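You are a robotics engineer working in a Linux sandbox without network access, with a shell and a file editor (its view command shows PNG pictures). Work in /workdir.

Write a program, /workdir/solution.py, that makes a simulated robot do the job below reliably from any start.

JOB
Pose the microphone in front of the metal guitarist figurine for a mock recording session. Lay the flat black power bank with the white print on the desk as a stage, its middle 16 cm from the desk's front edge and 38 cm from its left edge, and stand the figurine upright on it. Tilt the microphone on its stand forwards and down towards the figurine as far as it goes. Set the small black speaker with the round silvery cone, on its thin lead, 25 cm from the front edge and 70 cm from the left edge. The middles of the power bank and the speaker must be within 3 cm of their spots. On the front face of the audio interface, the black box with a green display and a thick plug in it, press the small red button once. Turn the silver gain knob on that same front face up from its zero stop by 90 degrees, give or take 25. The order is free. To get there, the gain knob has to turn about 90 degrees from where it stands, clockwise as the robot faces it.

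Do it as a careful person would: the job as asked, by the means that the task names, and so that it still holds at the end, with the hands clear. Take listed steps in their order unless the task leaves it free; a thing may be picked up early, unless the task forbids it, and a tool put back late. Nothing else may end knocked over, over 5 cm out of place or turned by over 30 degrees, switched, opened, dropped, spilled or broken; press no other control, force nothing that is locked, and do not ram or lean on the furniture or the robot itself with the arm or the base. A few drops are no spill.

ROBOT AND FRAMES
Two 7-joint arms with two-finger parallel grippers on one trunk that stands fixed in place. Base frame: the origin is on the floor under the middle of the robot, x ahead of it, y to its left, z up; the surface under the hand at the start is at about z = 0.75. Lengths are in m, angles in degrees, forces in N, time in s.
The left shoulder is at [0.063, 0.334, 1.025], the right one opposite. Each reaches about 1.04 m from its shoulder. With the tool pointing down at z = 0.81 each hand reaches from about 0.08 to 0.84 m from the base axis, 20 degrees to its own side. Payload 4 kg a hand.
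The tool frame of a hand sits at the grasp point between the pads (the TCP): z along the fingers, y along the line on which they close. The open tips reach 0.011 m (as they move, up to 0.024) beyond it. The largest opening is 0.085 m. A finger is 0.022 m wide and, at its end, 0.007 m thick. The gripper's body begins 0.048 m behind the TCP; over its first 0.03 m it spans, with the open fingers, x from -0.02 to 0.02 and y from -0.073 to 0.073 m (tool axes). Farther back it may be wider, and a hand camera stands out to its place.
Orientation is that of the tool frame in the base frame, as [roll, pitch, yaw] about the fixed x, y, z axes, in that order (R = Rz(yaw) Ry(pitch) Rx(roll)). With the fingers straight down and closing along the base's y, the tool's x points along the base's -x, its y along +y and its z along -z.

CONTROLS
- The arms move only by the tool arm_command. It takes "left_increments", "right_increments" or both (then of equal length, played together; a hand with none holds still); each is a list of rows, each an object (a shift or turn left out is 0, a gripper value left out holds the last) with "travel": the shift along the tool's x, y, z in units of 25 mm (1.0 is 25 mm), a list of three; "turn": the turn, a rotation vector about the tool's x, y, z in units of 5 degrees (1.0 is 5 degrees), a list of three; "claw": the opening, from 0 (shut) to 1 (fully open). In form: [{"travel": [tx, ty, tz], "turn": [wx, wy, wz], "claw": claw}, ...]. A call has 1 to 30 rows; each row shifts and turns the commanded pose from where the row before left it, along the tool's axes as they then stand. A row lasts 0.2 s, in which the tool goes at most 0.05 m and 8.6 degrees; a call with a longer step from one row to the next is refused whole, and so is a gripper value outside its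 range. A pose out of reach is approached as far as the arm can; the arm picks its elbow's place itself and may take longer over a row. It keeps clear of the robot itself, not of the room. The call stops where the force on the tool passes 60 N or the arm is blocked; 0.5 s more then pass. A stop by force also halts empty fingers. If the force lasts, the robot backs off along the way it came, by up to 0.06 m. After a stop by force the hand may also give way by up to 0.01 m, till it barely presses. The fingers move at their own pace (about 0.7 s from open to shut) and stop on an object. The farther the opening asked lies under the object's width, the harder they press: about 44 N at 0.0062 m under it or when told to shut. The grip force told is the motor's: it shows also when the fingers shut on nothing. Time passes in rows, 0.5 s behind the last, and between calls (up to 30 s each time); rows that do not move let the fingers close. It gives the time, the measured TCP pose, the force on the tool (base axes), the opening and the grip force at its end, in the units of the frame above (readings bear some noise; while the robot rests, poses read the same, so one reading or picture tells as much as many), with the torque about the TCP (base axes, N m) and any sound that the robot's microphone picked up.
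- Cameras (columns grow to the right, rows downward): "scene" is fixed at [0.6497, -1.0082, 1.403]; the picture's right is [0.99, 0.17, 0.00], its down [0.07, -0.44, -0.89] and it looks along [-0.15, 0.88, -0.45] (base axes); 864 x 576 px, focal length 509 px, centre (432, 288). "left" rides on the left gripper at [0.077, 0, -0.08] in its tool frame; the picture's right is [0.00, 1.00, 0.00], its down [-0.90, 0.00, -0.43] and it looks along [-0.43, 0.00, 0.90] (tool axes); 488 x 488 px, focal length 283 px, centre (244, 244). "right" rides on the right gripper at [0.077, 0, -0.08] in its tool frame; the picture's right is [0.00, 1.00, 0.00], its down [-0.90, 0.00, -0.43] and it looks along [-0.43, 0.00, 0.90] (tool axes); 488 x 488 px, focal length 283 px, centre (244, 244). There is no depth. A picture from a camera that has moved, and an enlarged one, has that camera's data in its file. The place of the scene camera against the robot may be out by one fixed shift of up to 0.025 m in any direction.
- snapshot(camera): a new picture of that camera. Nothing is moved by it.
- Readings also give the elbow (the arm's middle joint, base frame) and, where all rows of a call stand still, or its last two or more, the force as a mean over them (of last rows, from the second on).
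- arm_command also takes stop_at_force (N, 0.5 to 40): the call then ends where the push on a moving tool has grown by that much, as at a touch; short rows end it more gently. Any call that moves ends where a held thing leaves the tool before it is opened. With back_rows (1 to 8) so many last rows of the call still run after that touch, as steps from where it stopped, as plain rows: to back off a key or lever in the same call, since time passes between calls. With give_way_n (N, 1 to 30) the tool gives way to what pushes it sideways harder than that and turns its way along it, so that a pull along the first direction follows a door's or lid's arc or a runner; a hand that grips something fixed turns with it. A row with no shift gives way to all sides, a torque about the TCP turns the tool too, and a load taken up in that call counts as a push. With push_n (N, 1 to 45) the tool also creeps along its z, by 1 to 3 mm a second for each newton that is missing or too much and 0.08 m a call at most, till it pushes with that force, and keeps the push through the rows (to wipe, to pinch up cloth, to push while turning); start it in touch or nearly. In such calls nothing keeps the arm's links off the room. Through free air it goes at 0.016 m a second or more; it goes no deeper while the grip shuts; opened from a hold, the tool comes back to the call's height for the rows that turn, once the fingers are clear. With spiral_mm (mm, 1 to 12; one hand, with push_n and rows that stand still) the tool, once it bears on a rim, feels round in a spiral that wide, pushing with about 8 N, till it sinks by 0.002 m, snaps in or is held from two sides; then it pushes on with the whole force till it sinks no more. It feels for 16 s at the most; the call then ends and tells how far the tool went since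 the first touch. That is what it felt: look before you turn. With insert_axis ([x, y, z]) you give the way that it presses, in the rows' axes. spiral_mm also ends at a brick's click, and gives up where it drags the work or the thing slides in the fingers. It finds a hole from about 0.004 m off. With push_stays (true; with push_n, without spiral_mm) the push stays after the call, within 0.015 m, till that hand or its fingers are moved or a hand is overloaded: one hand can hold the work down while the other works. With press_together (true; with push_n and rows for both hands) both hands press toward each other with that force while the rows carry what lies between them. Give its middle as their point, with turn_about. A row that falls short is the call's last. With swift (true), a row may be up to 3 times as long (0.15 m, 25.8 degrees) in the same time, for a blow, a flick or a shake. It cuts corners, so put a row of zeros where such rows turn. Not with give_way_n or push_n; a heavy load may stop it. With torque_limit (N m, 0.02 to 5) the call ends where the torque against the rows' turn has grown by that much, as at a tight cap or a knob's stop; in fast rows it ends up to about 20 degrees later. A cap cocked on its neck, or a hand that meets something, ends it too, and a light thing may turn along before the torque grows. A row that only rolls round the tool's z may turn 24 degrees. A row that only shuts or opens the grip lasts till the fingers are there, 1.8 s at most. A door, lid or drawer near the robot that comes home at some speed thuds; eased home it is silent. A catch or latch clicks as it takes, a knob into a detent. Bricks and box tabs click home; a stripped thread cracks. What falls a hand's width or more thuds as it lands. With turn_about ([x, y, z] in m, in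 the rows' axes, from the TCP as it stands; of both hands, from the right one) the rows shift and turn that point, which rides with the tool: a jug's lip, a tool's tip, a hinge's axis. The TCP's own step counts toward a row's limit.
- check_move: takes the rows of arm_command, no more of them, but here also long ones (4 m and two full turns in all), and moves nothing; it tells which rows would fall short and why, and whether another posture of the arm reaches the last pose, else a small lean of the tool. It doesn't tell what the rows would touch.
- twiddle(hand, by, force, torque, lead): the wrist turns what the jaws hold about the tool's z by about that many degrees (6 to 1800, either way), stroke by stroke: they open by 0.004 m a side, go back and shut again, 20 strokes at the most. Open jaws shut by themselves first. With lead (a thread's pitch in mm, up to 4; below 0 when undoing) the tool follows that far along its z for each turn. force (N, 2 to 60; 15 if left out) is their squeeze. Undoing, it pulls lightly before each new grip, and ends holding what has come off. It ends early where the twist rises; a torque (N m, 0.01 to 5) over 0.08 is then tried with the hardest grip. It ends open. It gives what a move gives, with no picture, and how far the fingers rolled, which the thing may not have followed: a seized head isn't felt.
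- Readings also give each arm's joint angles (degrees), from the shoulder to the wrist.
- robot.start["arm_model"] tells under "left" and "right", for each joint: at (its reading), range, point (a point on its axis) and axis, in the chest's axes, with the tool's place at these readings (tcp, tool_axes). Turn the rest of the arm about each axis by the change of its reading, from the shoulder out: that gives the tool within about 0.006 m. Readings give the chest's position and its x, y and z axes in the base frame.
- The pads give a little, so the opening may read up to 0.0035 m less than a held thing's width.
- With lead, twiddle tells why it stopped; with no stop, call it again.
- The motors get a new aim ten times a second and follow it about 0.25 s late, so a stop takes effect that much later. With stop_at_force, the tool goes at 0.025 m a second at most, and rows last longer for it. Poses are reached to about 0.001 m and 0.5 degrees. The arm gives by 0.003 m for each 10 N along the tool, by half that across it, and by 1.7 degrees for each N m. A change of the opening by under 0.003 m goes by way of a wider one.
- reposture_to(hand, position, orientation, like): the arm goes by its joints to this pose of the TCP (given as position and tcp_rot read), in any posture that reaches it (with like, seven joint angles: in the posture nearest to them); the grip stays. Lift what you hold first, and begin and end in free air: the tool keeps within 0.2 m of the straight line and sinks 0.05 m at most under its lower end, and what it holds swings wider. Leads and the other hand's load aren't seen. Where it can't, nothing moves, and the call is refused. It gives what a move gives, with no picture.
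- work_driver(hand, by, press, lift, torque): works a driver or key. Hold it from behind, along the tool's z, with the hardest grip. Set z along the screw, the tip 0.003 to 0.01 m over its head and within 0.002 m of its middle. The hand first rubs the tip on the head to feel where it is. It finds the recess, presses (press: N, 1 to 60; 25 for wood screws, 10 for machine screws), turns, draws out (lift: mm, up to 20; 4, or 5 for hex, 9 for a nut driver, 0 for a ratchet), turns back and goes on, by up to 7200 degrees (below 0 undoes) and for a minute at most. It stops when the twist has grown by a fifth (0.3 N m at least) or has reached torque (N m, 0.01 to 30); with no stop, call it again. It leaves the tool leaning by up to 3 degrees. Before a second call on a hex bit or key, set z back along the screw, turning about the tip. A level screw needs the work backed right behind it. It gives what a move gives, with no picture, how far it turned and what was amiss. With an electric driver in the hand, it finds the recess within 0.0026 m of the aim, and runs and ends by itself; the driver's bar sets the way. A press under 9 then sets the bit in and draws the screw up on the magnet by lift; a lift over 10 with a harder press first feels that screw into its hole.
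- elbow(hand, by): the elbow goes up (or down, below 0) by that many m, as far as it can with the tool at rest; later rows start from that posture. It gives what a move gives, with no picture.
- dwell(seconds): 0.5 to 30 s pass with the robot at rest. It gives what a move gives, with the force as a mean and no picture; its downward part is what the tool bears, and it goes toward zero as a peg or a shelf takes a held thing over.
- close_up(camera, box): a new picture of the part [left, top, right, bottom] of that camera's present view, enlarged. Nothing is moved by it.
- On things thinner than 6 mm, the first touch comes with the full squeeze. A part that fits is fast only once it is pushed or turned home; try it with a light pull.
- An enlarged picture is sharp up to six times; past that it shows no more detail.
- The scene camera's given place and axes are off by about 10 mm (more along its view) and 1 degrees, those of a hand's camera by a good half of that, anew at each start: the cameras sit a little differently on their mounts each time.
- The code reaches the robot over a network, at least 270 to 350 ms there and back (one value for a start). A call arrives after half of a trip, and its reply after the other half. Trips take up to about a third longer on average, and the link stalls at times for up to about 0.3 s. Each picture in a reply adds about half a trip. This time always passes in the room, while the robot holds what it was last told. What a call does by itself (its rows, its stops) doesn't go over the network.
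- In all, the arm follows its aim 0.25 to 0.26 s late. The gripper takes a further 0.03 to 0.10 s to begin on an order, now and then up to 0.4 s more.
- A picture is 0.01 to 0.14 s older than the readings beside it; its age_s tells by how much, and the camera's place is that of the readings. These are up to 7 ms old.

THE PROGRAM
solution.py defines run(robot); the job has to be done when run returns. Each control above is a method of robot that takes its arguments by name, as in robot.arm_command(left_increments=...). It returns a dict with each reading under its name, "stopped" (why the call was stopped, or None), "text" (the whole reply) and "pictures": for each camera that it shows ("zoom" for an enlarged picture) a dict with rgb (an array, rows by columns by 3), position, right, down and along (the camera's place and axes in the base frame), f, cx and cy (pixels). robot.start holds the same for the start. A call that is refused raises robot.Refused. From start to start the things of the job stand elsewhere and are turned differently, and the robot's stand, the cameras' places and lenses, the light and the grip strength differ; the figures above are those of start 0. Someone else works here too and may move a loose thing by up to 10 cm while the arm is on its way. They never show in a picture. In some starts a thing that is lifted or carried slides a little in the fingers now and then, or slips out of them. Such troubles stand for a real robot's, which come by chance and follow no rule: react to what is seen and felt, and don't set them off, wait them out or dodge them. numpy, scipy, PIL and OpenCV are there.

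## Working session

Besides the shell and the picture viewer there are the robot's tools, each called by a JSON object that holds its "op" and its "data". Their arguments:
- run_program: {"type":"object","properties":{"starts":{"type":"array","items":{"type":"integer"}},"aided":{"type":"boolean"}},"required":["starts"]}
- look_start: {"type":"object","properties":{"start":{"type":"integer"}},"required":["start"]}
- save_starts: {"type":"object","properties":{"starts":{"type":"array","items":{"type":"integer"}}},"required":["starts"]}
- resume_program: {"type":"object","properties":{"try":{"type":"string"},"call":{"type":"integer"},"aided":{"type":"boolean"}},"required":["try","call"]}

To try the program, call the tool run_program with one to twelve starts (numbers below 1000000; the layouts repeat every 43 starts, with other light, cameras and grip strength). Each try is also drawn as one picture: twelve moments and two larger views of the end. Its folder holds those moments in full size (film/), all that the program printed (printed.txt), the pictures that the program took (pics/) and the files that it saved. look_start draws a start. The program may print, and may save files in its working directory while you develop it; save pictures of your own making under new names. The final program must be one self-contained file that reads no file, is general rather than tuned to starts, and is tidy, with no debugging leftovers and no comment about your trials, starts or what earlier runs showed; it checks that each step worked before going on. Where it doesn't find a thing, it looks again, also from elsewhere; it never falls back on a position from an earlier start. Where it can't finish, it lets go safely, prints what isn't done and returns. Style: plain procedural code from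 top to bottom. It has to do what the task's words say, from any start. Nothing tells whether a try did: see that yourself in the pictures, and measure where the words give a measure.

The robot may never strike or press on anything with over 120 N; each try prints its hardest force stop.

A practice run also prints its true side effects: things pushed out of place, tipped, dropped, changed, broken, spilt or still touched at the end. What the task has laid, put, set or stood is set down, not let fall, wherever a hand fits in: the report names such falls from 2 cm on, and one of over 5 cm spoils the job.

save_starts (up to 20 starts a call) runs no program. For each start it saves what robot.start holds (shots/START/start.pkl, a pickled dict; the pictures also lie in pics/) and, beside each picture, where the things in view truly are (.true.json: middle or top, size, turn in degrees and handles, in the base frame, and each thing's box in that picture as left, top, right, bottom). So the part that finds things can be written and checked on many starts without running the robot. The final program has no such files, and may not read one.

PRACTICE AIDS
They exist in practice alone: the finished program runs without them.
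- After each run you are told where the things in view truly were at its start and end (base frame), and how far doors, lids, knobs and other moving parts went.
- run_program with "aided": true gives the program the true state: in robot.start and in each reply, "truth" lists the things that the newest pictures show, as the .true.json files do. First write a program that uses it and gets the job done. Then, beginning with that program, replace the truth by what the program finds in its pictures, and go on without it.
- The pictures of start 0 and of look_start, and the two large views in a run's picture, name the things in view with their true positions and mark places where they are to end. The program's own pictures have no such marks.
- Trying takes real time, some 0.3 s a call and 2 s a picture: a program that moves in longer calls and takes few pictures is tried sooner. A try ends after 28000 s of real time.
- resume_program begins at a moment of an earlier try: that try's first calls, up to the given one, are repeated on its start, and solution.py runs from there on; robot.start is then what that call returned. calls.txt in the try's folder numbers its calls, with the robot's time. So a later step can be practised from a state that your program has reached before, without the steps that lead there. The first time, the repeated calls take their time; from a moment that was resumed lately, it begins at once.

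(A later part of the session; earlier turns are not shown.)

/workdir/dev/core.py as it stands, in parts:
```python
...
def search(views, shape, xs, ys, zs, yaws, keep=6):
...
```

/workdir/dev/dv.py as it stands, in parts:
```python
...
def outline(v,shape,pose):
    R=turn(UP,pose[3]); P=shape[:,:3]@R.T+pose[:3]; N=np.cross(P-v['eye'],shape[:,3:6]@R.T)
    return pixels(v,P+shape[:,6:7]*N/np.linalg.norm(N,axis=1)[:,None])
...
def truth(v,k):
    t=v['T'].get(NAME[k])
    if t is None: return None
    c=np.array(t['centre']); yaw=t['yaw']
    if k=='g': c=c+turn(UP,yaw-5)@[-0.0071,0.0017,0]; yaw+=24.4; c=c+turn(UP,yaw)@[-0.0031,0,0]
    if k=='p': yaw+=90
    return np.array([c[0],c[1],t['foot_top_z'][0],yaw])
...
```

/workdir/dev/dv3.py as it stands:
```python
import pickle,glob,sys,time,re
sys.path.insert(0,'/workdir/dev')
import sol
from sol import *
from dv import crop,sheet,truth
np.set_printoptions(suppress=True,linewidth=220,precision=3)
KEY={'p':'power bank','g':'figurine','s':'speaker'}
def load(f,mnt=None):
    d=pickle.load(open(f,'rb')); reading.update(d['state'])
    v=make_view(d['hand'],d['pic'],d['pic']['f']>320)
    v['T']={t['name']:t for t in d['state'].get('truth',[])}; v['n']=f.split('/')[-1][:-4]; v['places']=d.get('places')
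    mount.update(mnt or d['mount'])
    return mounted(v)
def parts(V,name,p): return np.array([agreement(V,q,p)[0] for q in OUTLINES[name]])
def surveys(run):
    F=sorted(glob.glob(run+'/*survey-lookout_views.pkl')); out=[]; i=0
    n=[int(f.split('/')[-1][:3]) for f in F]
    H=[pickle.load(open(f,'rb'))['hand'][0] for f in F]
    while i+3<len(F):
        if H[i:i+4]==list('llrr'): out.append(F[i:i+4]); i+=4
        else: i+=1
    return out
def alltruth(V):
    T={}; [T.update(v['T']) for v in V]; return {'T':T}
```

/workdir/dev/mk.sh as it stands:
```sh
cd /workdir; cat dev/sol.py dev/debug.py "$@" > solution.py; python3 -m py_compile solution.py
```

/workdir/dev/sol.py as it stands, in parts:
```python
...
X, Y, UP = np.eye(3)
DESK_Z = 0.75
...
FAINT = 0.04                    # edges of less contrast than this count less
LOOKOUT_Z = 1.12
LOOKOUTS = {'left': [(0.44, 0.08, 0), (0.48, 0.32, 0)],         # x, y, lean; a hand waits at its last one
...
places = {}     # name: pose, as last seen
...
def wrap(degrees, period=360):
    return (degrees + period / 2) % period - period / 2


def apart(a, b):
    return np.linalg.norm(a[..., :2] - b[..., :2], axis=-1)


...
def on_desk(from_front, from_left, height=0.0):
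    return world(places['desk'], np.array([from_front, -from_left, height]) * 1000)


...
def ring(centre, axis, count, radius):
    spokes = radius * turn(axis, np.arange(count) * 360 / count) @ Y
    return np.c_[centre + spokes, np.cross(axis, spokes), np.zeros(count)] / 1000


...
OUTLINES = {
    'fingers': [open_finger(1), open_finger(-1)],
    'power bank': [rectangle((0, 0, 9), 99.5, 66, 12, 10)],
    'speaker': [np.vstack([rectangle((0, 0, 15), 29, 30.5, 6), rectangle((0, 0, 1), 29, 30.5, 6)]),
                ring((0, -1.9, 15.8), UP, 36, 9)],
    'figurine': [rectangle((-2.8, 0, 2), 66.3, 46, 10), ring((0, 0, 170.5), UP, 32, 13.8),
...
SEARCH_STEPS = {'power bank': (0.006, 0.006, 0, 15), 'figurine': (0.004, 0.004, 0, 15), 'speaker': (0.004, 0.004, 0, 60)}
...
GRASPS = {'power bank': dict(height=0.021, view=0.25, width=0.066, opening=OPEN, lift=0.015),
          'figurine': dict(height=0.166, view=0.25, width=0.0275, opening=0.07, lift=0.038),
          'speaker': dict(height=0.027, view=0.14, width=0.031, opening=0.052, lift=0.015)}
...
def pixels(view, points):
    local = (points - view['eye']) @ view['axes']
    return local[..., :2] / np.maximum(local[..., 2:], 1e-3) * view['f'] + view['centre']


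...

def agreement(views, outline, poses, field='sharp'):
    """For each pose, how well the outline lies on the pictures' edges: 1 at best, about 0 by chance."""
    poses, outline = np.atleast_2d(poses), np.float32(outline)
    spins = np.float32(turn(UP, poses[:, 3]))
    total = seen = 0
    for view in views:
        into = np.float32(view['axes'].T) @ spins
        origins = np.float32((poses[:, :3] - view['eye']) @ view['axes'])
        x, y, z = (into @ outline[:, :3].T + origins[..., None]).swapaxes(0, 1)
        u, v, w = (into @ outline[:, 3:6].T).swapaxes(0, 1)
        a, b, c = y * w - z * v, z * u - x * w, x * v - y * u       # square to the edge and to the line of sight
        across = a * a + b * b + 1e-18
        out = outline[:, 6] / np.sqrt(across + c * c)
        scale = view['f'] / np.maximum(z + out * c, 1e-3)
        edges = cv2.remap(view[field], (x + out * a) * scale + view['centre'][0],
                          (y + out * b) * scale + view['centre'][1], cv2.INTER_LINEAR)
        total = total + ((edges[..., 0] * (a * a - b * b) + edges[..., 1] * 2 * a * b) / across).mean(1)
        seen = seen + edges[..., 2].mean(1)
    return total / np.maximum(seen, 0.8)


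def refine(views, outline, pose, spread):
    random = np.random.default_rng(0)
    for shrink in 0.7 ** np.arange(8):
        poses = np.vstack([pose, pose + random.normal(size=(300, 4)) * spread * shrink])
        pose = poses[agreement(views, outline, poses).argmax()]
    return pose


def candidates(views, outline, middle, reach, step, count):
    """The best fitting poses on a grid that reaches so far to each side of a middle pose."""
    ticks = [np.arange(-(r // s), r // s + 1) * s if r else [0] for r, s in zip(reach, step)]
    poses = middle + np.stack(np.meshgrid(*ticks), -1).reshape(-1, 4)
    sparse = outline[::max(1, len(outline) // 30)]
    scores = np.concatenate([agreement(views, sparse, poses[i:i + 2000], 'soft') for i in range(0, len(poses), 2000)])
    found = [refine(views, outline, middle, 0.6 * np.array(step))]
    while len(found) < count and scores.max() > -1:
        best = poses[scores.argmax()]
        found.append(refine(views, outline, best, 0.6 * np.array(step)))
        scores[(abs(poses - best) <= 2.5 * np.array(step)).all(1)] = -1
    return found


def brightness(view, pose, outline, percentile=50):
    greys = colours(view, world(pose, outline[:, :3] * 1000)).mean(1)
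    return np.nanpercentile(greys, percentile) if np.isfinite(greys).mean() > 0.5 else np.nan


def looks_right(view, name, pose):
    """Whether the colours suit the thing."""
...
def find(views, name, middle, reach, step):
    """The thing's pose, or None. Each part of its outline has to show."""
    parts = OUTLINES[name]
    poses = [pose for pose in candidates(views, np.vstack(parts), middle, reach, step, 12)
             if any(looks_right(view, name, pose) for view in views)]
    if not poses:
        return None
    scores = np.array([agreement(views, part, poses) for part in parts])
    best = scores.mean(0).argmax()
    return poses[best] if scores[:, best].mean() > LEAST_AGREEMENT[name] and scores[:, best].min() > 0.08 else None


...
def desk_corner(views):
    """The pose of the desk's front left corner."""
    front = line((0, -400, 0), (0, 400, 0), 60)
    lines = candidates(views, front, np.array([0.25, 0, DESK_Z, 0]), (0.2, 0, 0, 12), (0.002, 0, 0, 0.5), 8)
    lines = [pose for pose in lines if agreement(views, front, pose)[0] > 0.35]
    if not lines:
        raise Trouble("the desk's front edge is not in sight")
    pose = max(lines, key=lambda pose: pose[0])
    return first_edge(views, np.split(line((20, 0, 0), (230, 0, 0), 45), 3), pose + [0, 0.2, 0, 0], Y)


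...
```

{"op": "run_program", "data": {"starts": [53,55,56,57,59,60,62,86,92,132], "aided": true}}

```text
start 53: the program ran to its end; ended at 397 s after 292 calls; force stops 0; side effects: none; picture: runs/014_start53/film.png
truly, at the start (base frame, m): power bank middle [0.42, 0.09, 0.76], turned -90.0 degrees; desk front strip top [0.405, -0.3, 0.75], turned -90.0 degrees; guitarist figurine middle [0.425, -0.132, 0.839], turned 127.0 degrees; microphone middle [0.806, 0.195, 1.135], turned to -20.0 degrees (shut -25.0, open 25.0); gain knob middle [0.891, -0.103, 0.774], turned to 0.0 degrees (shut 0.0, open 270.0); small speaker middle [0.625, -0.417, 0.758], turned 58.0 degrees
truly, at the end (base frame, m): power bank middle [0.42, 0.09, 0.76], turned -90.0 degrees; desk front strip top [0.405, -0.3, 0.75], turned -90.0 degrees; guitarist figurine middle [0.425, -0.132, 0.839], turned 127.0 degrees; microphone middle [0.806, 0.195, 1.135], turned to -20.0 degrees (shut -25.0, open 25.0); phantom power button middle [0.903, -0.125, 0.774], slid to -0.0 (shut 0.0, open 0.003); gain knob middle [0.894, -0.104, 0.774], turned to 0.0 degrees (shut 0.0, open 270.0); small speaker middle [0.625, -0.417, 0.758], turned 58.0 degrees; coiled thin wire middle [0.881, -0.173, 0.752]; microphone plug middle [0.87, -0.064, 0.774], turned -79.0 degrees; tangled thin wire middle [0.883, -0.187, 0.754]; barrel plug middle [0.797, -0.128, 0.754], turned -80.0 degrees; thin wire middle [0.865, -0.198, 0.752]; tangled thin wire middle [0.922, -0.185, 0.755]; adapter cord middle [0.825, -0.197, 0.76]; audio interface middle [0.956, -0.089, 0.773], turned -79.0 degrees; volume knob middle [0.947, -0.07, 0.802], turned to 0.0 degrees (shut 0.0, open 270.0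)
truly, parts that move: microphone turns from -25 (shut) to 25 (open) degrees: -20 at the start, -20 to -20 on the way, -20 at the end; gain knob turns from 0 (shut) to 270 (open) degrees: 0 at the start, 0 to 0 on the way, 0 at the end; head thumb screw turns from 0 (shut) to 180 (open) degrees: 0 at the start, 0 to 0 on the way, 0 at the end; microphone pole slides from 0 (shut) to 60 (open) mm: -0 at the start, -0 to -0 on the way, -0 at the end; mute button slides from 0 (shut) to 3 (open) mm: -0 at the start, -0 to -0 on the way, -0 at the end; space key slides from 0 (shut) to 4 (open) mm: -0 at the start, -0 to -0 on the way, -0 at the end; left alt key slides from 0 (shut) to 4 (open) mm: -0 at the start, -0 to -0 on the way, -0 at the end; system key slides from 0 (shut) to 4 (open) mm: -0 at the start, -0 to -0 on the way, -0 at the end

start 55: the program ran to its end; ended at 419 s after 294 calls; force stops 0; side effects: none; picture: runs/014_start55/film.png
truly, at the start (base frame, m): power bank middle [0.46, 0.132, 0.76], turned -90.0 degrees; desk front strip top [0.455, -0.3, 0.75], turned -90.0 degrees; guitarist figurine middle [0.491, -0.08, 0.839], turned 7.0 degrees; microphone middle [0.856, 0.195, 1.135], turned to -20.0 degrees (shut -25.0, open 25.0); gain knob middle [0.941, -0.103, 0.774], turned to 0.0 degrees (shut 0.0, open 270.0); small speaker middle [0.597, -0.323, 0.758], turned -144.0 degrees
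truly, at the end (base frame, m): power bank middle [0.46, 0.132, 0.76], turned -90.0 degrees; desk front strip top [0.455, -0.3, 0.75], turned -90.0 degrees; guitarist figurine middle [0.491, -0.08, 0.839], turned 7.0 degrees; microphone middle [0.856, 0.195, 1.135], turned to -20.0 degrees (shut -25.0, open 25.0); phantom power button middle [0.951, -0.125, 0.774], slid to -0.0 (shut 0.0, open 0.003); gain knob middle [0.942, -0.105, 0.774], turned to 0.0 degrees (shut 0.0, open 270.0); small speaker middle [0.597, -0.323, 0.758], turned -144.0 degrees; coiled thin wire middle [0.931, -0.173, 0.752]; microphone plug middle [0.919, -0.064, 0.774], turned -80.0 degrees; tangled thin wire middle [0.933, -0.187, 0.754]; barrel plug middle [0.847, -0.128, 0.754], turned -80.0 degrees; thin wire middle [0.915, -0.198, 0.752]; tangled thin wire middle [0.972, -0.185, 0.755]; adapter cord middle [0.875, -0.197, 0.76]; audio interface middle [1.004, -0.09, 0.773], turned -80.0 degrees; volume knob middle [0.995, -0.071, 0.802], turned to 0.0 degrees (shut 0.0, open 270.0)
truly, parts that move: microphone turns from -25 (shut) to 25 (open) degrees: -20 at the start, -20 to -20 on the way, -20 at the end; gain knob turns from 0 (shut) to 270 (open) degrees: 0 at the start, 0 to 0 on the way, 0 at the end; head thumb screw turns from 0 (shut) to 180 (open) degrees: 0 at the start, 0 to 0 on the way, 0 at the end; mute button slides from 0 (shut) to 3 (open) mm: -0 at the start, -0 to -0 on the way, -0 at the end; space key slides from 0 (shut) to 4 (open) mm: -0 at the start, -0 to -0 on the way, -0 at the end; left alt key slides from 0 (shut) to 4 (open) mm: -0 at the start, -0 to -0 on the way, -0 at the end; system key slides from 0 (shut) to 4 (open) mm: -0 at the start, -0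 to -0 on the way, -0 at the end; v key slides from 0 (shut) to 4 (open) mm: -0 at the start, -0 to -0 on the way, -0 at the end

start 56: the program ran to its end; ended at 422 s after 294 calls; force stops 0; side effects: none; picture: runs/014_start56/film.png
truly, at the start (base frame, m): power bank middle [0.4, 0.149, 0.76], turned -90.0 degrees; desk front strip top [0.405, -0.25, 0.75], turned -90.0 degrees; guitarist figurine middle [0.396, 0.041, 0.839], turned -48.0 degrees; microphone middle [0.806, 0.245, 1.135], turned to -20.0 degrees (shut -25.0, open 25.0); gain knob middle [0.891, -0.053, 0.774], turned to 0.0 degrees (shut 0.0, open 270.0); small speaker middle [0.57, -0.339, 0.758], turned 7.0 degrees
truly, at the end (base frame, m): power bank middle [0.4, 0.149, 0.76], turned -90.0 degrees; desk front strip top [0.405, -0.25, 0.75], turned -90.0 degrees; guitarist figurine middle [0.396, 0.041, 0.839], turned -48.0 degrees; microphone middle [0.806, 0.245, 1.135], turned to -20.0 degrees (shut -25.0, open 25.0); phantom power button middle [0.9, -0.075, 0.774], slid to -0.0 (shut 0.0, open 0.003); gain knob middle [0.892, -0.054, 0.774], turned to 0.0 degrees (shut 0.0, open 270.0); small speaker middle [0.57, -0.339, 0.758], turned 7.0 degrees; coiled thin wire middle [0.881, -0.123, 0.752]; tangled thin wire middle [0.883, -0.137, 0.754]; microphone plug middle [0.869, -0.013, 0.774], turned -80.0 degrees; thin wire middle [0.865, -0.148, 0.752]; barrel plug middle [0.797, -0.078, 0.754], turned -80.0 degrees; tangled thin wire middle [0.922, -0.135, 0.755]; adapter cord middle [0.825, -0.147, 0.76]; audio interface middle [0.954, -0.04, 0.773], turned -80.0 degrees; volume knob middle [0.945, -0.02, 0.802], turned to 0.0 degrees (shut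 0.0, open 270.0)
truly, parts that move: microphone turns from -25 (shut) to 25 (open) degrees: -20 at the start, -20 to -20 on the way, -20 at the end; gain knob turns from 0 (shut) to 270 (open) degrees: 0 at the start, 0 to 0 on the way, 0 at the end; head thumb screw turns from 0 (shut) to 180 (open) degrees: 0 at the start, 0 to 0 on the way, 0 at the end; microphone pole slides from 0 (shut) to 60 (open) mm: -0 at the start, -0 to -0 on the way, -0 at the end; mute button slides from 0 (shut) to 3 (open) mm: -0 at the start, -0 to -0 on the way, -0 at the end; space key slides from 0 (shut) to 4 (open) mm: -0 at the start, -0 to -0 on the way, -0 at the end; right alt key slides from 0 (shut) to 4 (open) mm: -0 at the start, -0 to -0 on the way, -0 at the end; function key slides from 0 (shut) to 4 (open) mm: -0 at the start, -0 to -0 on the way, -0 at the end

start 57: the program ran to its end; ended at 404 s after 289 calls; force stops 0; side effects: none; picture: runs/014_start57/film.png
truly, at the start (base frame, m): power bank middle [0.368, 0.189, 0.76], turned -90.0 degrees; desk front strip top [0.405, -0.25, 0.75], turned -90.0 degrees; guitarist figurine middle [0.398, 0.019, 0.839], turned 53.0 degrees; microphone middle [0.806, 0.245, 1.135], turned to -20.0 degrees (shut -25.0, open 25.0); gain knob middle [0.891, -0.053, 0.774], turned to 0.0 degrees (shut 0.0, open 270.0); small speaker middle [0.607, -0.263, 0.758], turned -24.0 degrees
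truly, at the end (base frame, m): power bank middle [0.368, 0.189, 0.76], turned -90.0 degrees; desk front strip top [0.405, -0.25, 0.75], turned -90.0 degrees; guitarist figurine middle [0.398, 0.019, 0.839], turned 53.0 degrees; microphone middle [0.806, 0.245, 1.135], turned to -20.0 degrees (shut -25.0, open 25.0); phantom power button middle [0.9, -0.076, 0.774], slid to -0.0 (shut 0.0, open 0.003); gain knob middle [0.891, -0.055, 0.774], turned to 0.4 degrees (shut 0.0, open 270.0); small speaker middle [0.607, -0.263, 0.758], turned -24.0 degrees; coiled thin wire middle [0.881, -0.123, 0.752]; tangled thin wire middle [0.883, -0.137, 0.754]; microphone plug middle [0.868, -0.014, 0.774], turned -80.0 degrees; thin wire middle [0.865, -0.148, 0.752]; barrel plug middle [0.797, -0.078, 0.754], turned -80.0 degrees; tangled thin wire middle [0.922, -0.135, 0.755]; adapter cord middle [0.825, -0.147, 0.76]; audio interface middle [0.954, -0.041, 0.773], turned -80.0 degrees; volume knob middle [0.944, -0.021, 0.802], turned to 0.0 degrees (shut 0.0, open 270.0)
truly, parts that move: microphone turns from -25 (shut) to 25 (open) degrees: -20 at the start, -20 to -20 on the way, -20 at the end; gain knob turns from 0 (shut) to 270 (open) degrees: 0 at the start, 0 to 0.4 on the way, 0.4 at the end; head thumb screw turns from 0 (shut) to 180 (open) degrees: 0 at the start, 0 to 0 on the way, 0 at the end; microphone pole slides from 0 (shut) to 60 (open) mm: -0 at the start, -0 to -0 on the way, -0 at the end; mute button slides from 0 (shut) to 3 (open) mm: -0 at the start, -0 to -0 on the way, -0 at the end; space key slides from 0 (shut) to 4 (open) mm: -0 at the start, -0 to -0 on the way, -0 at the end; v key slides from 0 (shut) to 4 (open) mm: -0 at the start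, -0 to -0 on the way, -0 at the end; right alt key slides from 0 (shut) to 4 (open) mm: -0 at the start, -0 to -0 on the way, -0 at the end

start 59: the program ran to its end; ended at 402 s after 309 calls; force stops 0; side effects: none; picture: runs/014_start59/film.png
truly, at the start (base frame, m): power bank middle [0.42, 0.186, 0.76], turned -90.0 degrees; desk front strip top [0.405, -0.25, 0.75], turned -90.0 degrees; guitarist figurine middle [0.389, -0.082, 0.839], turned -135.0 degrees; microphone middle [0.806, 0.245, 1.135], turned to -20.0 degrees (shut -25.0, open 25.0); phantom power button middle [0.899, -0.074, 0.774], slid to -0.0 (shut 0.0, open 0.003); gain knob middle [0.891, -0.053, 0.774], turned to 0.0 degrees (shut 0.0, open 270.0); small speaker middle [0.613, -0.111, 0.758], turned -174.0 degrees
truly, at the end (base frame, m): power bank middle [0.42, 0.186, 0.76], turned -90.0 degrees; guitarist figurine middle [0.389, -0.082, 0.839], turned -135.0 degrees; microphone middle [0.806, 0.245, 1.135], turned to -20.0 degrees (shut -25.0, open 25.0); phantom power button middle [0.901, -0.075, 0.774], slid to -0.0 (shut 0.0, open 0.003); gain knob middle [0.893, -0.054, 0.774], turned to 0.0 degrees (shut 0.0, open 270.0); small speaker middle [0.613, -0.111, 0.758], turned -174.0 degrees; coiled thin wire middle [0.881, -0.123, 0.752]; microphone plug middle [0.871, -0.013, 0.774], turned -81.0 degrees; tangled thin wire middle [0.883, -0.137, 0.754]; barrel plug middle [0.797, -0.078, 0.754], turned -80.0 degrees; thin wire middle [0.865, -0.148, 0.752]; tangled thin wire middle [0.922, -0.135, 0.755]; adapter cord middle [0.825, -0.147, 0.76]; audio interface middle [0.956, -0.042, 0.773], turned -81.0 degrees; volume knob middle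 [0.946, -0.022, 0.802], turned to 0.0 degrees (shut 0.0, open 270.0); cable strap roll middle [0.809, 0.006, 0.768], turned -39.0 degrees
truly, parts that move: microphone turns from -25 (shut) to 25 (open) degrees: -20 at the start, -20 to -20 on the way, -20 at the end; phantom power button slides from 0 (shut) to 3 (open) mm: -0 at the start, -0 to 2.7 on the way, -0 at the end; gain knob turns from 0 (shut) to 270 (open) degrees: 0 at the start, 0 to 0 on the way, 0 at the end; head thumb screw turns from 0 (shut) to 180 (open) degrees: 0 at the start, 0 to 0 on the way, 0 at the end; microphone pole slides from 0 (shut) to 60 (open) mm: -0 at the start, -0 to -0 on the way, -0 at the end; mute button slides from 0 (shut) to 3 (open) mm: -0 at the start, -0 to -0 on the way, -0 at the end; space key slides from 0 (shut) to 4 (open) mm: -0 at the start, -0 to -0 on the way, -0 at the end; right alt key slides from 0 (shut) to 4 (open) mm: -0 at the start, -0 to -0 on the way, -0 at the end

start 60: the program ran to its end; ended at 403 s after 297 calls; force stops 0; side effects: none; picture: runs/014_start60/film.png
truly, at the start (base frame, m): power bank middle [0.367, 0.0, 0.76], turned -90.0 degrees; desk front strip top [0.405, -0.35, 0.75], turned -90.0 degrees; guitarist figurine middle [0.396, -0.174, 0.839], turned 116.0 degrees; microphone middle [0.806, 0.145, 1.135], turned to -20.0 degrees (shut -25.0, open 25.0); gain knob middle [0.891, -0.153, 0.774], turned to 0.0 degrees (shut 0.0, open 270.0); small speaker middle [0.585, -0.272, 0.758], turned -109.0 degrees
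truly, at the end (base frame, m): power bank middle [0.367, 0.0, 0.76], turned -90.0 degrees; desk front strip top [0.405, -0.35, 0.75], turned -90.0 degrees; guitarist figurine middle [0.396, -0.174, 0.839], turned 116.0 degrees; microphone middle [0.806, 0.145, 1.135], turned to -20.0 degrees (shut -25.0, open 25.0); phantom power button middle [0.9, -0.175, 0.774], slid to -0.0 (shut 0.0, open 0.003); gain knob middle [0.892, -0.154, 0.774], turned to 0.0 degrees (shut 0.0, open 270.0); small speaker middle [0.585, -0.272, 0.758], turned -109.0 degrees; coiled thin wire middle [0.881, -0.223, 0.752]; microphone plug middle [0.869, -0.113, 0.774], turned -80.0 degrees; tangled thin wire middle [0.883, -0.237, 0.754]; barrel plug middle [0.797, -0.178, 0.754], turned -80.0 degrees; thin wire middle [0.865, -0.248, 0.752]; tangled thin wire middle [0.922, -0.235, 0.755]; adapter cord middle [0.825, -0.247, 0.76]; audio interface middle [0.954, -0.14, 0.773], turned -80.0 degrees; volume knob middle [0.945, -0.12, 0.802], turned to 0.0 degrees (shut 0.0, open 270.0)
truly, parts that move: microphone turns from -25 (shut) to 25 (open) degrees: -20 at the start, -20 to -20 on the way, -20 at the end; gain knob turns from 0 (shut) to 270 (open) degrees: 0 at the start, 0 to 0 on the way, 0 at the end; head thumb screw turns from 0 (shut) to 180 (open) degrees: 0 at the start, 0 to 0 on the way, 0 at the end; microphone pole slides from 0 (shut) to 60 (open) mm: -0 at the start, -0 to -0 on the way, -0 at the end; mute button slides from 0 (shut) to 3 (open) mm: -0 at the start, -0 to -0 on the way, -0 at the end; left alt key slides from 0 (shut) to 4 (open) mm: -0 at the start, -0 to -0 on the way, -0 at the end; system key slides from 0 (shut) to 4 (open) mm: -0 at the start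, -0 to -0 on the way, -0 at the end; left control key slides from 0 (shut) to 4 (open) mm: -0 at the start, -0 to -0 on the way, -0 at the end

start 62: the program ran to its end; ended at 423 s after 296 calls; force stops 0; side effects: none; picture: runs/014_start62/film.png
truly, at the start (base frame, m): power bank middle [0.345, 0.127, 0.76], turned -90.0 degrees; desk front strip top [0.355, -0.25, 0.75], turned -90.0 degrees; guitarist figurine middle [0.387, -0.037, 0.839], turned 145.0 degrees; microphone middle [0.756, 0.245, 1.135], turned to -20.0 degrees (shut -25.0, open 25.0); gain knob middle [0.841, -0.053, 0.774], turned to 0.0 degrees (shut 0.0, open 270.0); small speaker middle [0.584, -0.129, 0.758], turned -160.0 degrees
truly, at the end (base frame, m): power bank middle [0.345, 0.127, 0.76], turned -90.0 degrees; guitarist figurine middle [0.387, -0.037, 0.839], turned 145.0 degrees; microphone middle [0.756, 0.245, 1.135], turned to -20.0 degrees (shut -25.0, open 25.0); phantom power button middle [0.85, -0.074, 0.774], slid to -0.0 (shut 0.0, open 0.003); gain knob middle [0.842, -0.054, 0.774], turned to 0.0 degrees (shut 0.0, open 270.0); small speaker middle [0.584, -0.129, 0.758], turned -160.0 degrees; coiled thin wire middle [0.831, -0.123, 0.752]; tangled thin wire middle [0.833, -0.137, 0.754]; microphone plug middle [0.819, -0.013, 0.774], turned -80.0 degrees; barrel plug middle [0.747, -0.078, 0.754], turned -80.0 degrees; thin wire middle [0.815, -0.148, 0.752]; tangled thin wire middle [0.872, -0.135, 0.755]; adapter cord middle [0.775, -0.147, 0.76]; audio interface middle [0.904, -0.04, 0.773], turned -80.0 degrees; volume knob middle [0.895, -0.02, 0.802], turned to 0.0 degrees (shut 0.0, open 270.0); cable strap roll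 middle [0.759, 0.006, 0.768], turned -39.0 degrees
truly, parts that move: microphone turns from -25 (shut) to 25 (open) degrees: -20 at the start, -20 to -20 on the way, -20 at the end; gain knob turns from 0 (shut) to 270 (open) degrees: 0 at the start, 0 to 0 on the way, 0 at the end; head thumb screw turns from 0 (shut) to 180 (open) degrees: 0 at the start, 0 to 0 on the way, 0 at the end; microphone pole slides from 0 (shut) to 60 (open) mm: -0 at the start, -0 to -0 on the way, -0 at the end; mute button slides from 0 (shut) to 3 (open) mm: -0 at the start, -0 to -0 on the way, -0 at the end; space key slides from 0 (shut) to 4 (open) mm: -0 at the start, -0 to -0 on the way, -0 at the end; phantom power button slides from 0 (shut) to 3 (open) mm: -0 at the start, -0 to 2.7 on the way, -0 at the end; right alt key slides from 0 (shut) to 4 (open) mm: -0 at the start, -0 to -0 on the way, -0 at the end

start 86: the program ran to its end; ended at 391 s after 285 calls; force stops 0; side effects: none; picture: runs/014_start86/film.png
truly, at the start (base frame, m): power bank middle [0.405, -0.089, 0.76], turned -90.0 degrees; desk front strip top [0.405, -0.35, 0.75], turned -90.0 degrees; guitarist figurine middle [0.363, -0.19, 0.839], turned 5.0 degrees; microphone middle [0.806, 0.145, 1.135], turned to -20.0 degrees (shut -25.0, open 25.0); gain knob middle [0.891, -0.153, 0.774], turned to 0.0 degrees (shut 0.0, open 270.0); small speaker middle [0.639, -0.478, 0.758], turned -139.0 degrees
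truly, at the end (base frame, m): power bank middle [0.405, -0.089, 0.76], turned -90.0 degrees; desk front strip top [0.405, -0.35, 0.75], turned -90.0 degrees; guitarist figurine middle [0.363, -0.19, 0.839], turned 5.0 degrees; microphone middle [0.806, 0.145, 1.135], turned to -20.0 degrees (shut -25.0, open 25.0); phantom power button middle [0.9, -0.174, 0.774], slid to -0.0 (shut 0.0, open 0.003); gain knob middle [0.892, -0.153, 0.774], turned to 0.0 degrees (shut 0.0, open 270.0); small speaker middle [0.639, -0.478, 0.758], turned -139.0 degrees; coiled thin wire middle [0.881, -0.223, 0.752]; tangled thin wire middle [0.883, -0.237, 0.754]; microphone plug middle [0.869, -0.112, 0.774], turned -81.0 degrees; barrel plug middle [0.797, -0.178, 0.754], turned -80.0 degrees; thin wire middle [0.865, -0.248, 0.752]; tangled thin wire middle [0.922, -0.235, 0.755]; adapter cord middle [0.825, -0.247, 0.76]; audio interface middle [0.954, -0.14, 0.773], turned -81.0 degrees; volume knob middle [0.945, -0.12, 0.802], turned to 0.0 degrees (shut 0.0, open 270.0)
truly, parts that move: microphone turns from -25 (shut) to 25 (open) degrees: -20 at the start, -20 to -20 on the way, -20 at the end; gain knob turns from 0 (shut) to 270 (open) degrees: 0 at the start, 0 to 0 on the way, 0 at the end; head thumb screw turns from 0 (shut) to 180 (open) degrees: 0 at the start, 0 to 0 on the way, 0 at the end; microphone pole slides from 0 (shut) to 60 (open) mm: -0 at the start, -0 to -0 on the way, -0 at the end; mute button slides from 0 (shut) to 3 (open) mm: -0 at the start, -0 to -0 on the way, -0 at the end; left alt key slides from 0 (shut) to 4 (open) mm: -0 at the start, -0 to -0 on the way, -0 at the end; system key slides from 0 (shut) to 4 (open) mm: -0 at the start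, -0 to -0 on the way, -0 at the end; left control key slides from 0 (shut) to 4 (open) mm: -0 at the start, -0 to -0 on the way, -0 at the end

start 92: the program ran to its end; ended at 429 s after 294 calls; force stops 0; side effects: none; picture: runs/014_start92/film.png
truly, at the start (base frame, m): power bank middle [0.403, -0.016, 0.76], turned -90.0 degrees; desk front strip top [0.405, -0.3, 0.75], turned -90.0 degrees; guitarist figurine middle [0.43, -0.147, 0.839], turned -124.0 degrees; microphone middle [0.806, 0.195, 1.135], turned to -20.0 degrees (shut -25.0, open 25.0); gain knob middle [0.891, -0.103, 0.774], turned to 0.0 degrees (shut 0.0, open 270.0); small speaker middle [0.68, -0.197, 0.758], turned 145.0 degrees
truly, at the end (base frame, m): power bank middle [0.403, -0.016, 0.76], turned -90.0 degrees; desk front strip top [0.405, -0.3, 0.75], turned -90.0 degrees; guitarist figurine middle [0.43, -0.147, 0.839], turned -124.0 degrees; microphone middle [0.806, 0.195, 1.135], turned to -20.0 degrees (shut -25.0, open 25.0); phantom power button middle [0.899, -0.124, 0.774], slid to -0.0 (shut 0.0, open 0.003); gain knob middle [0.891, -0.103, 0.774], turned to 0.0 degrees (shut 0.0, open 270.0); small speaker middle [0.68, -0.197, 0.758], turned 145.0 degrees; coiled thin wire middle [0.881, -0.173, 0.752]; tangled thin wire middle [0.883, -0.187, 0.754]; microphone plug middle [0.868, -0.063, 0.774], turned -81.0 degrees; thin wire middle [0.865, -0.198, 0.752]; tangled thin wire middle [0.922, -0.185, 0.755]; adapter cord middle [0.825, -0.197, 0.76]; audio interface middle [0.954, -0.09, 0.773], turned -81.0 degrees; volume knob middle [0.944, -0.07, 0.802], turned to 0.0 degrees (shut 0.0, open 270.0); cable strap roll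 middle [0.809, -0.044, 0.768], turned -39.0 degrees
truly, parts that move: microphone turns from -25 (shut) to 25 (open) degrees: -20 at the start, -20 to -20 on the way, -20 at the end; gain knob turns from 0 (shut) to 270 (open) degrees: 0 at the start, 0 to 0 on the way, 0 at the end; head thumb screw turns from 0 (shut) to 180 (open) degrees: 0 at the start, 0 to 0 on the way, 0 at the end; microphone pole slides from 0 (shut) to 60 (open) mm: -0 at the start, -0 to -0 on the way, -0 at the end; mute button slides from 0 (shut) to 3 (open) mm: -0 at the start, -0 to -0 on the way, -0 at the end; left alt key slides from 0 (shut) to 4 (open) mm: -0 at the start, -0 to -0 on the way, -0 at the end; system key slides from 0 (shut) to 4 (open) mm: -0 at the start, -0 to -0 on the way, -0 at the end; left control key slides from 0 (shut) to 4 (open) mm: -0 at the start, -0 to -0 on the way, -0 at the end

start 132: the program ran to its end; ended at 427 s after 308 calls; force stops 0; side effects: none; picture: runs/014_start132/film.png
truly, at the start (base frame, m): power bank middle [0.375, 0.061, 0.76], turned -90.0 degrees; desk front strip top [0.405, -0.3, 0.75], turned -90.0 degrees; guitarist figurine middle [0.386, -0.118, 0.839], turned -21.0 degrees; microphone middle [0.806, 0.195, 1.135], turned to -20.0 degrees (shut -25.0, open 25.0); gain knob middle [0.891, -0.103, 0.774], turned to 0.0 degrees (shut 0.0, open 270.0); small speaker middle [0.557, -0.271, 0.758], turned -7.0 degrees
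truly, at the end (base frame, m): power bank middle [0.375, 0.061, 0.76], turned -90.0 degrees; desk front strip top [0.405, -0.3, 0.75], turned -90.0 degrees; guitarist figurine middle [0.386, -0.118, 0.839], turned -21.0 degrees; microphone middle [0.806, 0.195, 1.135], turned to -20.0 degrees (shut -25.0, open 25.0); phantom power button middle [0.902, -0.124, 0.774], slid to -0.0 (shut 0.0, open 0.003); gain knob middle [0.894, -0.103, 0.774], turned to 0.8 degrees (shut 0.0, open 270.0); small speaker middle [0.557, -0.271, 0.758], turned -7.0 degrees; coiled thin wire middle [0.881, -0.173, 0.752]; tangled thin wire middle [0.883, -0.187, 0.754]; microphone plug middle [0.872, -0.062, 0.774], turned -81.0 degrees; thin wire middle [0.865, -0.198, 0.752]; barrel plug middle [0.797, -0.128, 0.754], turned -80.0 degrees; tangled thin wire middle [0.923, -0.185, 0.755]; adapter cord middle [0.825, -0.197, 0.76]; audio interface middle [0.957, -0.09, 0.773], turned -81.0 degrees; volume knob middle [0.948, -0.07, 0.802], turned to 0.0 degrees (shut 0.0, open 270.0)
truly, parts that move: microphone turns from -25 (shut) to 25 (open) degrees: -20 at the start, -20 to -20 on the way, -20 at the end; gain knob turns from 0 (shut) to 270 (open) degrees: 0 at the start, 0 to 1.2 on the way, 0.8 at the end; head thumb screw turns from 0 (shut) to 180 (open) degrees: 0 at the start, 0 to 0 on the way, 0 at the end; microphone pole slides from 0 (shut) to 60 (open) mm: -0 at the start, -0 to -0 on the way, -0 at the end; mute button slides from 0 (shut) to 3 (open) mm: -0 at the start, -0 to -0 on the way, -0 at the end; space key slides from 0 (shut) to 4 (open) mm: -0 at the start, -0 to -0 on the way, -0 at the end; left alt key slides from 0 (shut) to 4 (open) mm: -0 at the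 start, -0 to -0 on the way, -0 at the end; system key slides from 0 (shut) to 4 (open) mm: -0 at the start, -0 to -0 on the way, -0 at the end
```

```bash
cd /workdir; cat runs/014_*/log.txt | grep -E "^(STEPS|TAPS)" | cut -d' ' -f1,2 | sort | uniq -c; grep -E "^(STEPS|TAPS) [^1]" runs/014_*/log.txt; grep -m1 ^STEPS runs/014_*/log.txt; grep -h DESK runs/014_*/log.txt
```

```text
    197 STEPS 1
      2 STEPS 2
      1 STEPS 3
    200 TAPS 1
runs/014_start132/log.txt:STEPS 2 0.0 0.2 0.8 1.3 2.0** [ 1.4 -1.7  0.6] [0.898, -0.103, 0.774]
runs/014_start132/log.txt:STEPS 3 1.7 0.7*** [ 5.1 -1.4  5.8] [0.899, -0.103, 0.774]
runs/014_start62/log.txt:STEPS 2 0.0 0.0 0.0 0.0 0.0 1.1 1.9** [ 1.2 -0.4 -1.5] [0.848, -0.052, 0.774]
runs/014_start132/log.txt:STEPS 1 0.0 0.5 1.7 1.7 2.2* [ 1.3 -0.2 -1.3] [0.898, -0.102, 0.774]
runs/014_start53/log.txt:STEPS 1 0.0 0.4 0.4 1.3 1.8* [ 0.4 -0.2 -0.9] [0.897, -0.102, 0.774]
runs/014_start55/log.txt:STEPS 1 0.0 0.1 1.1 1.6 2.3* [ 1.4 -0.7 -0.3] [0.947, -0.102, 0.774]
runs/014_start56/log.txt:STEPS 1 0.0 0.0 0.0 0.0 0.5 0.9 2.7* [ 2.4 -0.6  0. ] [0.898, -0.052, 0.774]
runs/014_start57/log.txt:STEPS 1 0.0 0.1 0.9 1.5 1.9* [ 0.7  0.3 -0.8] [0.897, -0.052, 0.774]
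runs/014_start59/log.txt:STEPS 1 0.0 0.0 0.0 0.0 0.4 0.9 2.1* [ 1.3  0.3 -1.6] [0.897, -0.052, 0.774]
runs/014_start60/log.txt:STEPS 1 0.0 0.0 0.1 0.0 0.8 1.6 2.2* [ 1.8 -0.1 -1.5] [0.897, -0.152, 0.774]
runs/014_start62/log.txt:STEPS 1 0.0 0.0 0.2 1.0 1.0 2.7* [ 1.7  0.1 -0.9] [0.847, -0.052, 0.774]
runs/014_start86/log.txt:STEPS 1 0.0 0.0 0.5 1.0 1.7 2.1* [ 0.7  0.3 -1.7] [0.897, -0.152, 0.774]
runs/014_start92/log.txt:STEPS 1 0.0 0.0 0.2 1.0 1.0 1.7 2.8* [ 2.4 -1.2 -0.7] [0.897, -0.102, 0.774]
    DESK_CORNER [0.2595, 0.564, 0.75, 0.0805]
    DESK_CORNER [0.26, 0.565, 0.75, 0.0525]
    DESK_CORNER [0.3095, 0.564, 0.75, 0.061]
    DESK_CORNER [0.2597, 0.612, 0.75, 0.0683]
    DESK_CORNER [0.2594, 0.614, 0.75, 0.0016]
    DESK_CORNER [0.2585, 0.613, 0.75, 0.152]
    DESK_CORNER [0.2596, 0.513, 0.75, 0.084]
    DESK_CORNER [0.2094, 0.615, 0.75, 0.081]
    DESK_CORNER [0.2606, 0.515, 0.75, -0.0673]
    DESK_CORNER [0.2602, 0.563, 0.75, 0.1016]
```

```bash
cd /workdir; grep -h -m1 ^TAPS runs/014_*/log.txt | cut -d' ' -f4 | xargs; grep -E "^(STEPS|TAPS)" runs/014_start132/log.txt | cut -c1-80 | grep -B6 -A3 "STEPS 3"; grep approach_panel runs/014_start132/log.txt | tail -1 | cut -c1-160; grep -h ^STEPS runs/014_*/log.txt | python3 -c "
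import sys,re,numpy as np
E=np.array([[float(x) for x in re.search(r'\[(.*?)\]',l)[1].split()] for l in sys.stdin]); print(E.mean(0),E.std(0),np.sort(E[:,1])[[0,1,2,-3,-2,-1]],np.sort(E[:,2])[[0,1,2,-3,-2,-1]])"; sed -n '1,3p' runs/014_start132/calls.txt | cut -c1-200
```

```text
0.5 1.0 2.5 4.0 1.0 4.0 3.0 2.5 2.5 3.5
STEPS 1 0.0 0.4 1.2 1.8* [1.2 0.3 0.2] [0.898, -0.103, 0.774]
TAPS 1 2 2.0 [0.898, -0.103, 0.774]
STEPS 1 0.0 0.3 1.5 1.6 2.1* [ 1.6 -0.6 -1.6] [0.898, -0.103, 0.774]
TAPS 1 4 2.75 [0.898, -0.103, 0.774]
STEPS 1 0.0 0.0 0.0 0.1 1.0 1.6 2.3* [2.1 0.1 0.5] [0.899, -0.103, 0.774]
TAPS 1 7 5.0 [0.899, -0.103, 0.774]
STEPS 3 1.7 0.7*** [ 5.1 -1.4  5.8] [0.899, -0.103, 0.774]
TAPS 1 4 5.75 [0.899, -0.103, 0.774]
STEPS 1 0.0 0.0 0.0 0.5 1.5 2.1* [ 2.9  0.6 -0.8] [0.899, -0.103, 0.774]
TAPS 1 0 4.5 [0.899, -0.103, 0.774]
37 PIC 037_approach_panel-look_at_panel.pkl
[ 2.2185 -0.041  -0.6295] [1.06724306 0.5929747  0.83974981] [-1.7 -1.4 -1.4  1.6  1.9  2.7] [-2.5 -2.3 -1.9  1.3  2.5  5.8]
1 3.2 s arm_command
2 3.6 s snapshot
3 7.0 s arm_command
```

```bash
cd /workdir; python3 - <<'EOF'
s=open('dev/sol.py').read()
s=s.replace('''def agreement(views, outline, poses, field='sharp'):
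    """For each pose, how well the outline lies on the pictures' edges: 1 at best, about 0 by chance."""
''','''def evidence(views, outline, poses, field):
    """For each pose, the outline's fit to the edges summed over the pictures, and in how many of them it lies."""
''').replace('''    return total / np.maximum(seen, 0.8)
''','''    return total, np.maximum(seen, 0.8)


def agreement(views, outline, poses, field='sharp'):
    """For each pose, how well the outline lies on the pictures' edges: 1 at best, about 0 by chance."""
    return np.divide(*evidence(views, outline, poses, field))


def stands_free(views, poses):
    """For each pose, whether the desk round it is mostly bare."""
    around = poses[:, None, :3] + ring((0, 0, 0), UP, 24, 75)[:, :3]
    edges = np.hstack([cv2.remap(view['soft'], np.float32(pixels(view, around)), None, cv2.INTER_LINEAR) for view in views])
    return np.hypot(edges[..., 0], edges[..., 1]).sum(1) < CLUTTER * edges[..., 2].sum(1)
''')
i=s.index("def candidates("); j=s.index("def brightness(")
s=s[:i]+'''def grid(middle, reach, step):
    """Poses that reach so far to each side of a middle pose, one row for each place."""
    ticks = [np.arange(-(r // s), r // s + 1) * s if r else [0] for r, s in zip(reach, step)]
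    return middle + np.stack(np.meshgrid(*ticks), -1).reshape(-1, len(ticks[3]), 4)


def candidates(views, outline, poses, step, count):
    """The best fitting of the poses that are not neighbours, each refined."""
    poses, sparse = poses.reshape(-1, 4), outline[::max(1, len(outline) // 40)]
    total, seen = np.hstack([evidence(views, sparse, poses[i:i + 2000], 'soft') for i in range(0, len(poses), 2000)])
    scores, found = total / np.sqrt(seen), []
    while len(found) < count and scores.max() > -np.inf:
        best = poses[scores.argmax()]
        found.append(refine(views, outline, best, 0.6 * np.array(step)))
        scores[(abs(poses - best) <= 2.5 * np.array(step)).all(1)] = -np.inf
    return found


'''+s[j:]
s=s.replace('''    parts = OUTLINES[name]
    poses = [pose for pose in candidates(views, np.vstack(parts), middle, reach, step, 12)
             if any(looks_right(view, name, pose) for view in views)]
    if not poses:
''','''    parts, poses = OUTLINES[name], grid(middle, reach, step)
    if name in GRASPS and len(views) > 1:
        poses = poses[np.concatenate([stands_free(views, some) for some in np.array_split(poses[:, 0], 4)])]
    if len(poses):
        poses = [pose for pose in candidates(views, np.vstack(parts), poses, step, 16)
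                 if any(looks_right(view, name, pose) for view in views)]
    if not len(poses):
''')
s=s.replace('''    lines = candidates(views, front, np.array([0.25, 0, DESK_Z, 0]), (0.2, 0, 0, 12), (0.002, 0, 0, 0.5), 8)
''','''    step = (0.002, 0, 0, 0.5)
    lines = candidates(views, front, grid((0.25, 0, DESK_Z, 0), (0.2, 0, 0, 12), step), step, 8)
''')
s=s.replace("LOOKOUT_Z = 1.12","CLUTTER = 0.45                  # ground with a greater share of edges is not bare desk\nLOOKOUT_Z = 1.12")
open('dev/sol.py','w').write(s)
EOF
cat > dev/h5.py <<'EOF'
from dv3 import *
R=sorted(glob.glob('/workdir/runs/014_*'))+['/workdir/runs/009_start'+n for n in ('1','5','11')]
for r in R[int(sys.argv[1])::2]:
  S=surveys(r)
  for F in ([S[0]] if len(S)<2 else [S[0],S[-1]]):
    V=[load(f) for f in F]; places.update(V[0]['places']); T=alltruth(V); out=[r[-8:]]
    for k in 'pgs':
        n=KEY[k]; t=truth(T,k); step=SEARCH_STEPS[n]
        G=grid(np.r_[on_desk(0.28,0.64)[:2],t[2],0],(0.28,0.55,0,90 if k=='p' else 180),step)
        G=G[np.concatenate([stands_free(V,g) for g in np.array_split(G[:,0],4)])]
        C=candidates(V,np.vstack(OUTLINES[n]),G,step,16)
        good=[i for i,c in enumerate(C) if apart(c,t)<.006 and (k=='s' or abs(wrap(c[3]-t[3],360 if k=='g' else 180))<8)]
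        bad=[parts(V,n,c) for c in C if apart(c,t)>.03 and any(looks_right(v,n,c) for v in V)]
        out+=['|',k,good[:1],parts(V,n,C[good[0]] if good else t).round(2),max(bad,key=np.mean).round(2) if bad else '-']
    print(*out,flush=True)
EOF
(python3 dev/h5.py 0 > /tmp/a0 2>&1 &  python3 dev/h5.py 1 > /tmp/a1 2>&1; wait); cat /tmp/a0 /tmp/a1
```

```text
start132 | p [0] [0.69] - | g [0] [0.39 0.61 0.4 ] [0.35 0.05 0.09] | s [0] [0.42 0.87] [0.39 0.54]
_start55 | p [0] [0.71] [0.42] | g [0] [0.31 0.5  0.3 ] [0.24 0.26 0.29] | s [0] [0.31 0.78] [0.35 0.56]
_start57 | p [0] [0.71] [0.38] | g [0] [0.42 0.42 0.3 ] [0.19 0.19 0.23] | s [0] [0.23 0.89] [0.35 0.56]
_start60 | p [0] [0.69] [0.25] | g [0] [0.47 0.36 0.24] [0.31 0.07 0.04] | s [0] [0.42 0.88] [0.42 0.53]
_start86 | p [0] [0.73] [0.26] | g [0] [0.37 0.51 0.27] [0.44 0.07 0.26] | s [0] [0.25 0.88] [0.44 0.51]
9_start1 | p [0] [0.72] [0.37] | g [0] [0.32 0.43 0.22] [0.09 0.3  0.22] | s [0] [0.48 0.85] [0.36 0.61]
9_start1 | p [0] [0.62] [0.28] | g [0] [0.58 0.31 0.23] [0.28 0.17 0.31] | s [0] [0.52 0.88] [0.35 0.58]
_start11 | p [0] [0.71] - | g [0] [0.37 0.59 0.29] [0.32 0.29 0.3 ] | s [0] [0.5  0.85] [0.29 0.58]
_start11 | p [0] [0.65] [0.24] | g [0] [0.52 0.49 0.2 ] [0.51 0.11 0.23] | s [0] [0.45 0.83] [0.36 0.55]
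_start53 | p [0] [0.74] [0.43] | g [0] [0.34 0.53 0.29] [0.31 0.05 0.09] | s [0] [0.51 0.85] [0.35 0.6 ]
_start56 | p [0] [0.69] [0.42] | g [0] [0.43 0.39 0.32] [0.23 0.14 0.17] | s [0] [0.43 0.88] [0.37 0.62]
_start59 | p [0] [0.72] [0.27] | g [0] [0.35 0.44 0.33] [0.17 0.19 0.28] | s [0] [0.43 0.81] [0.31 0.6 ]
_start62 | p [0] [0.72] [0.38] | g [0] [0.34 0.38 0.19] [0.52 0.06 0.15] | s [0] [0.43 0.87] [0.33 0.56]
_start92 | p [0] [0.69] [0.27] | g [0] [0.38 0.58 0.29] [0.17 0.18 0.12] | s [0] [0.32 0.81] [0.37 0.58]
_start92 | p [0] [0.65] [0.57] | g [3] [0.33 0.44 0.26] [0.37 0.12 0.01] | s [0] [0.32 0.85] [0.22 0.29]
9_start5 | p [0] [0.74] [0.28] | g [0] [0.4  0.62 0.27] [0.16 0.17 0.08] | s [0] [0.46 0.81] [0.41 0.54]
9_start5 | p [0] [0.67] [0.29] | g [0] [0.35 0.65 0.29] [ 0.41 -0.01  0.07] | s [0] [0.41 0.84] [0.38 0.61]
```

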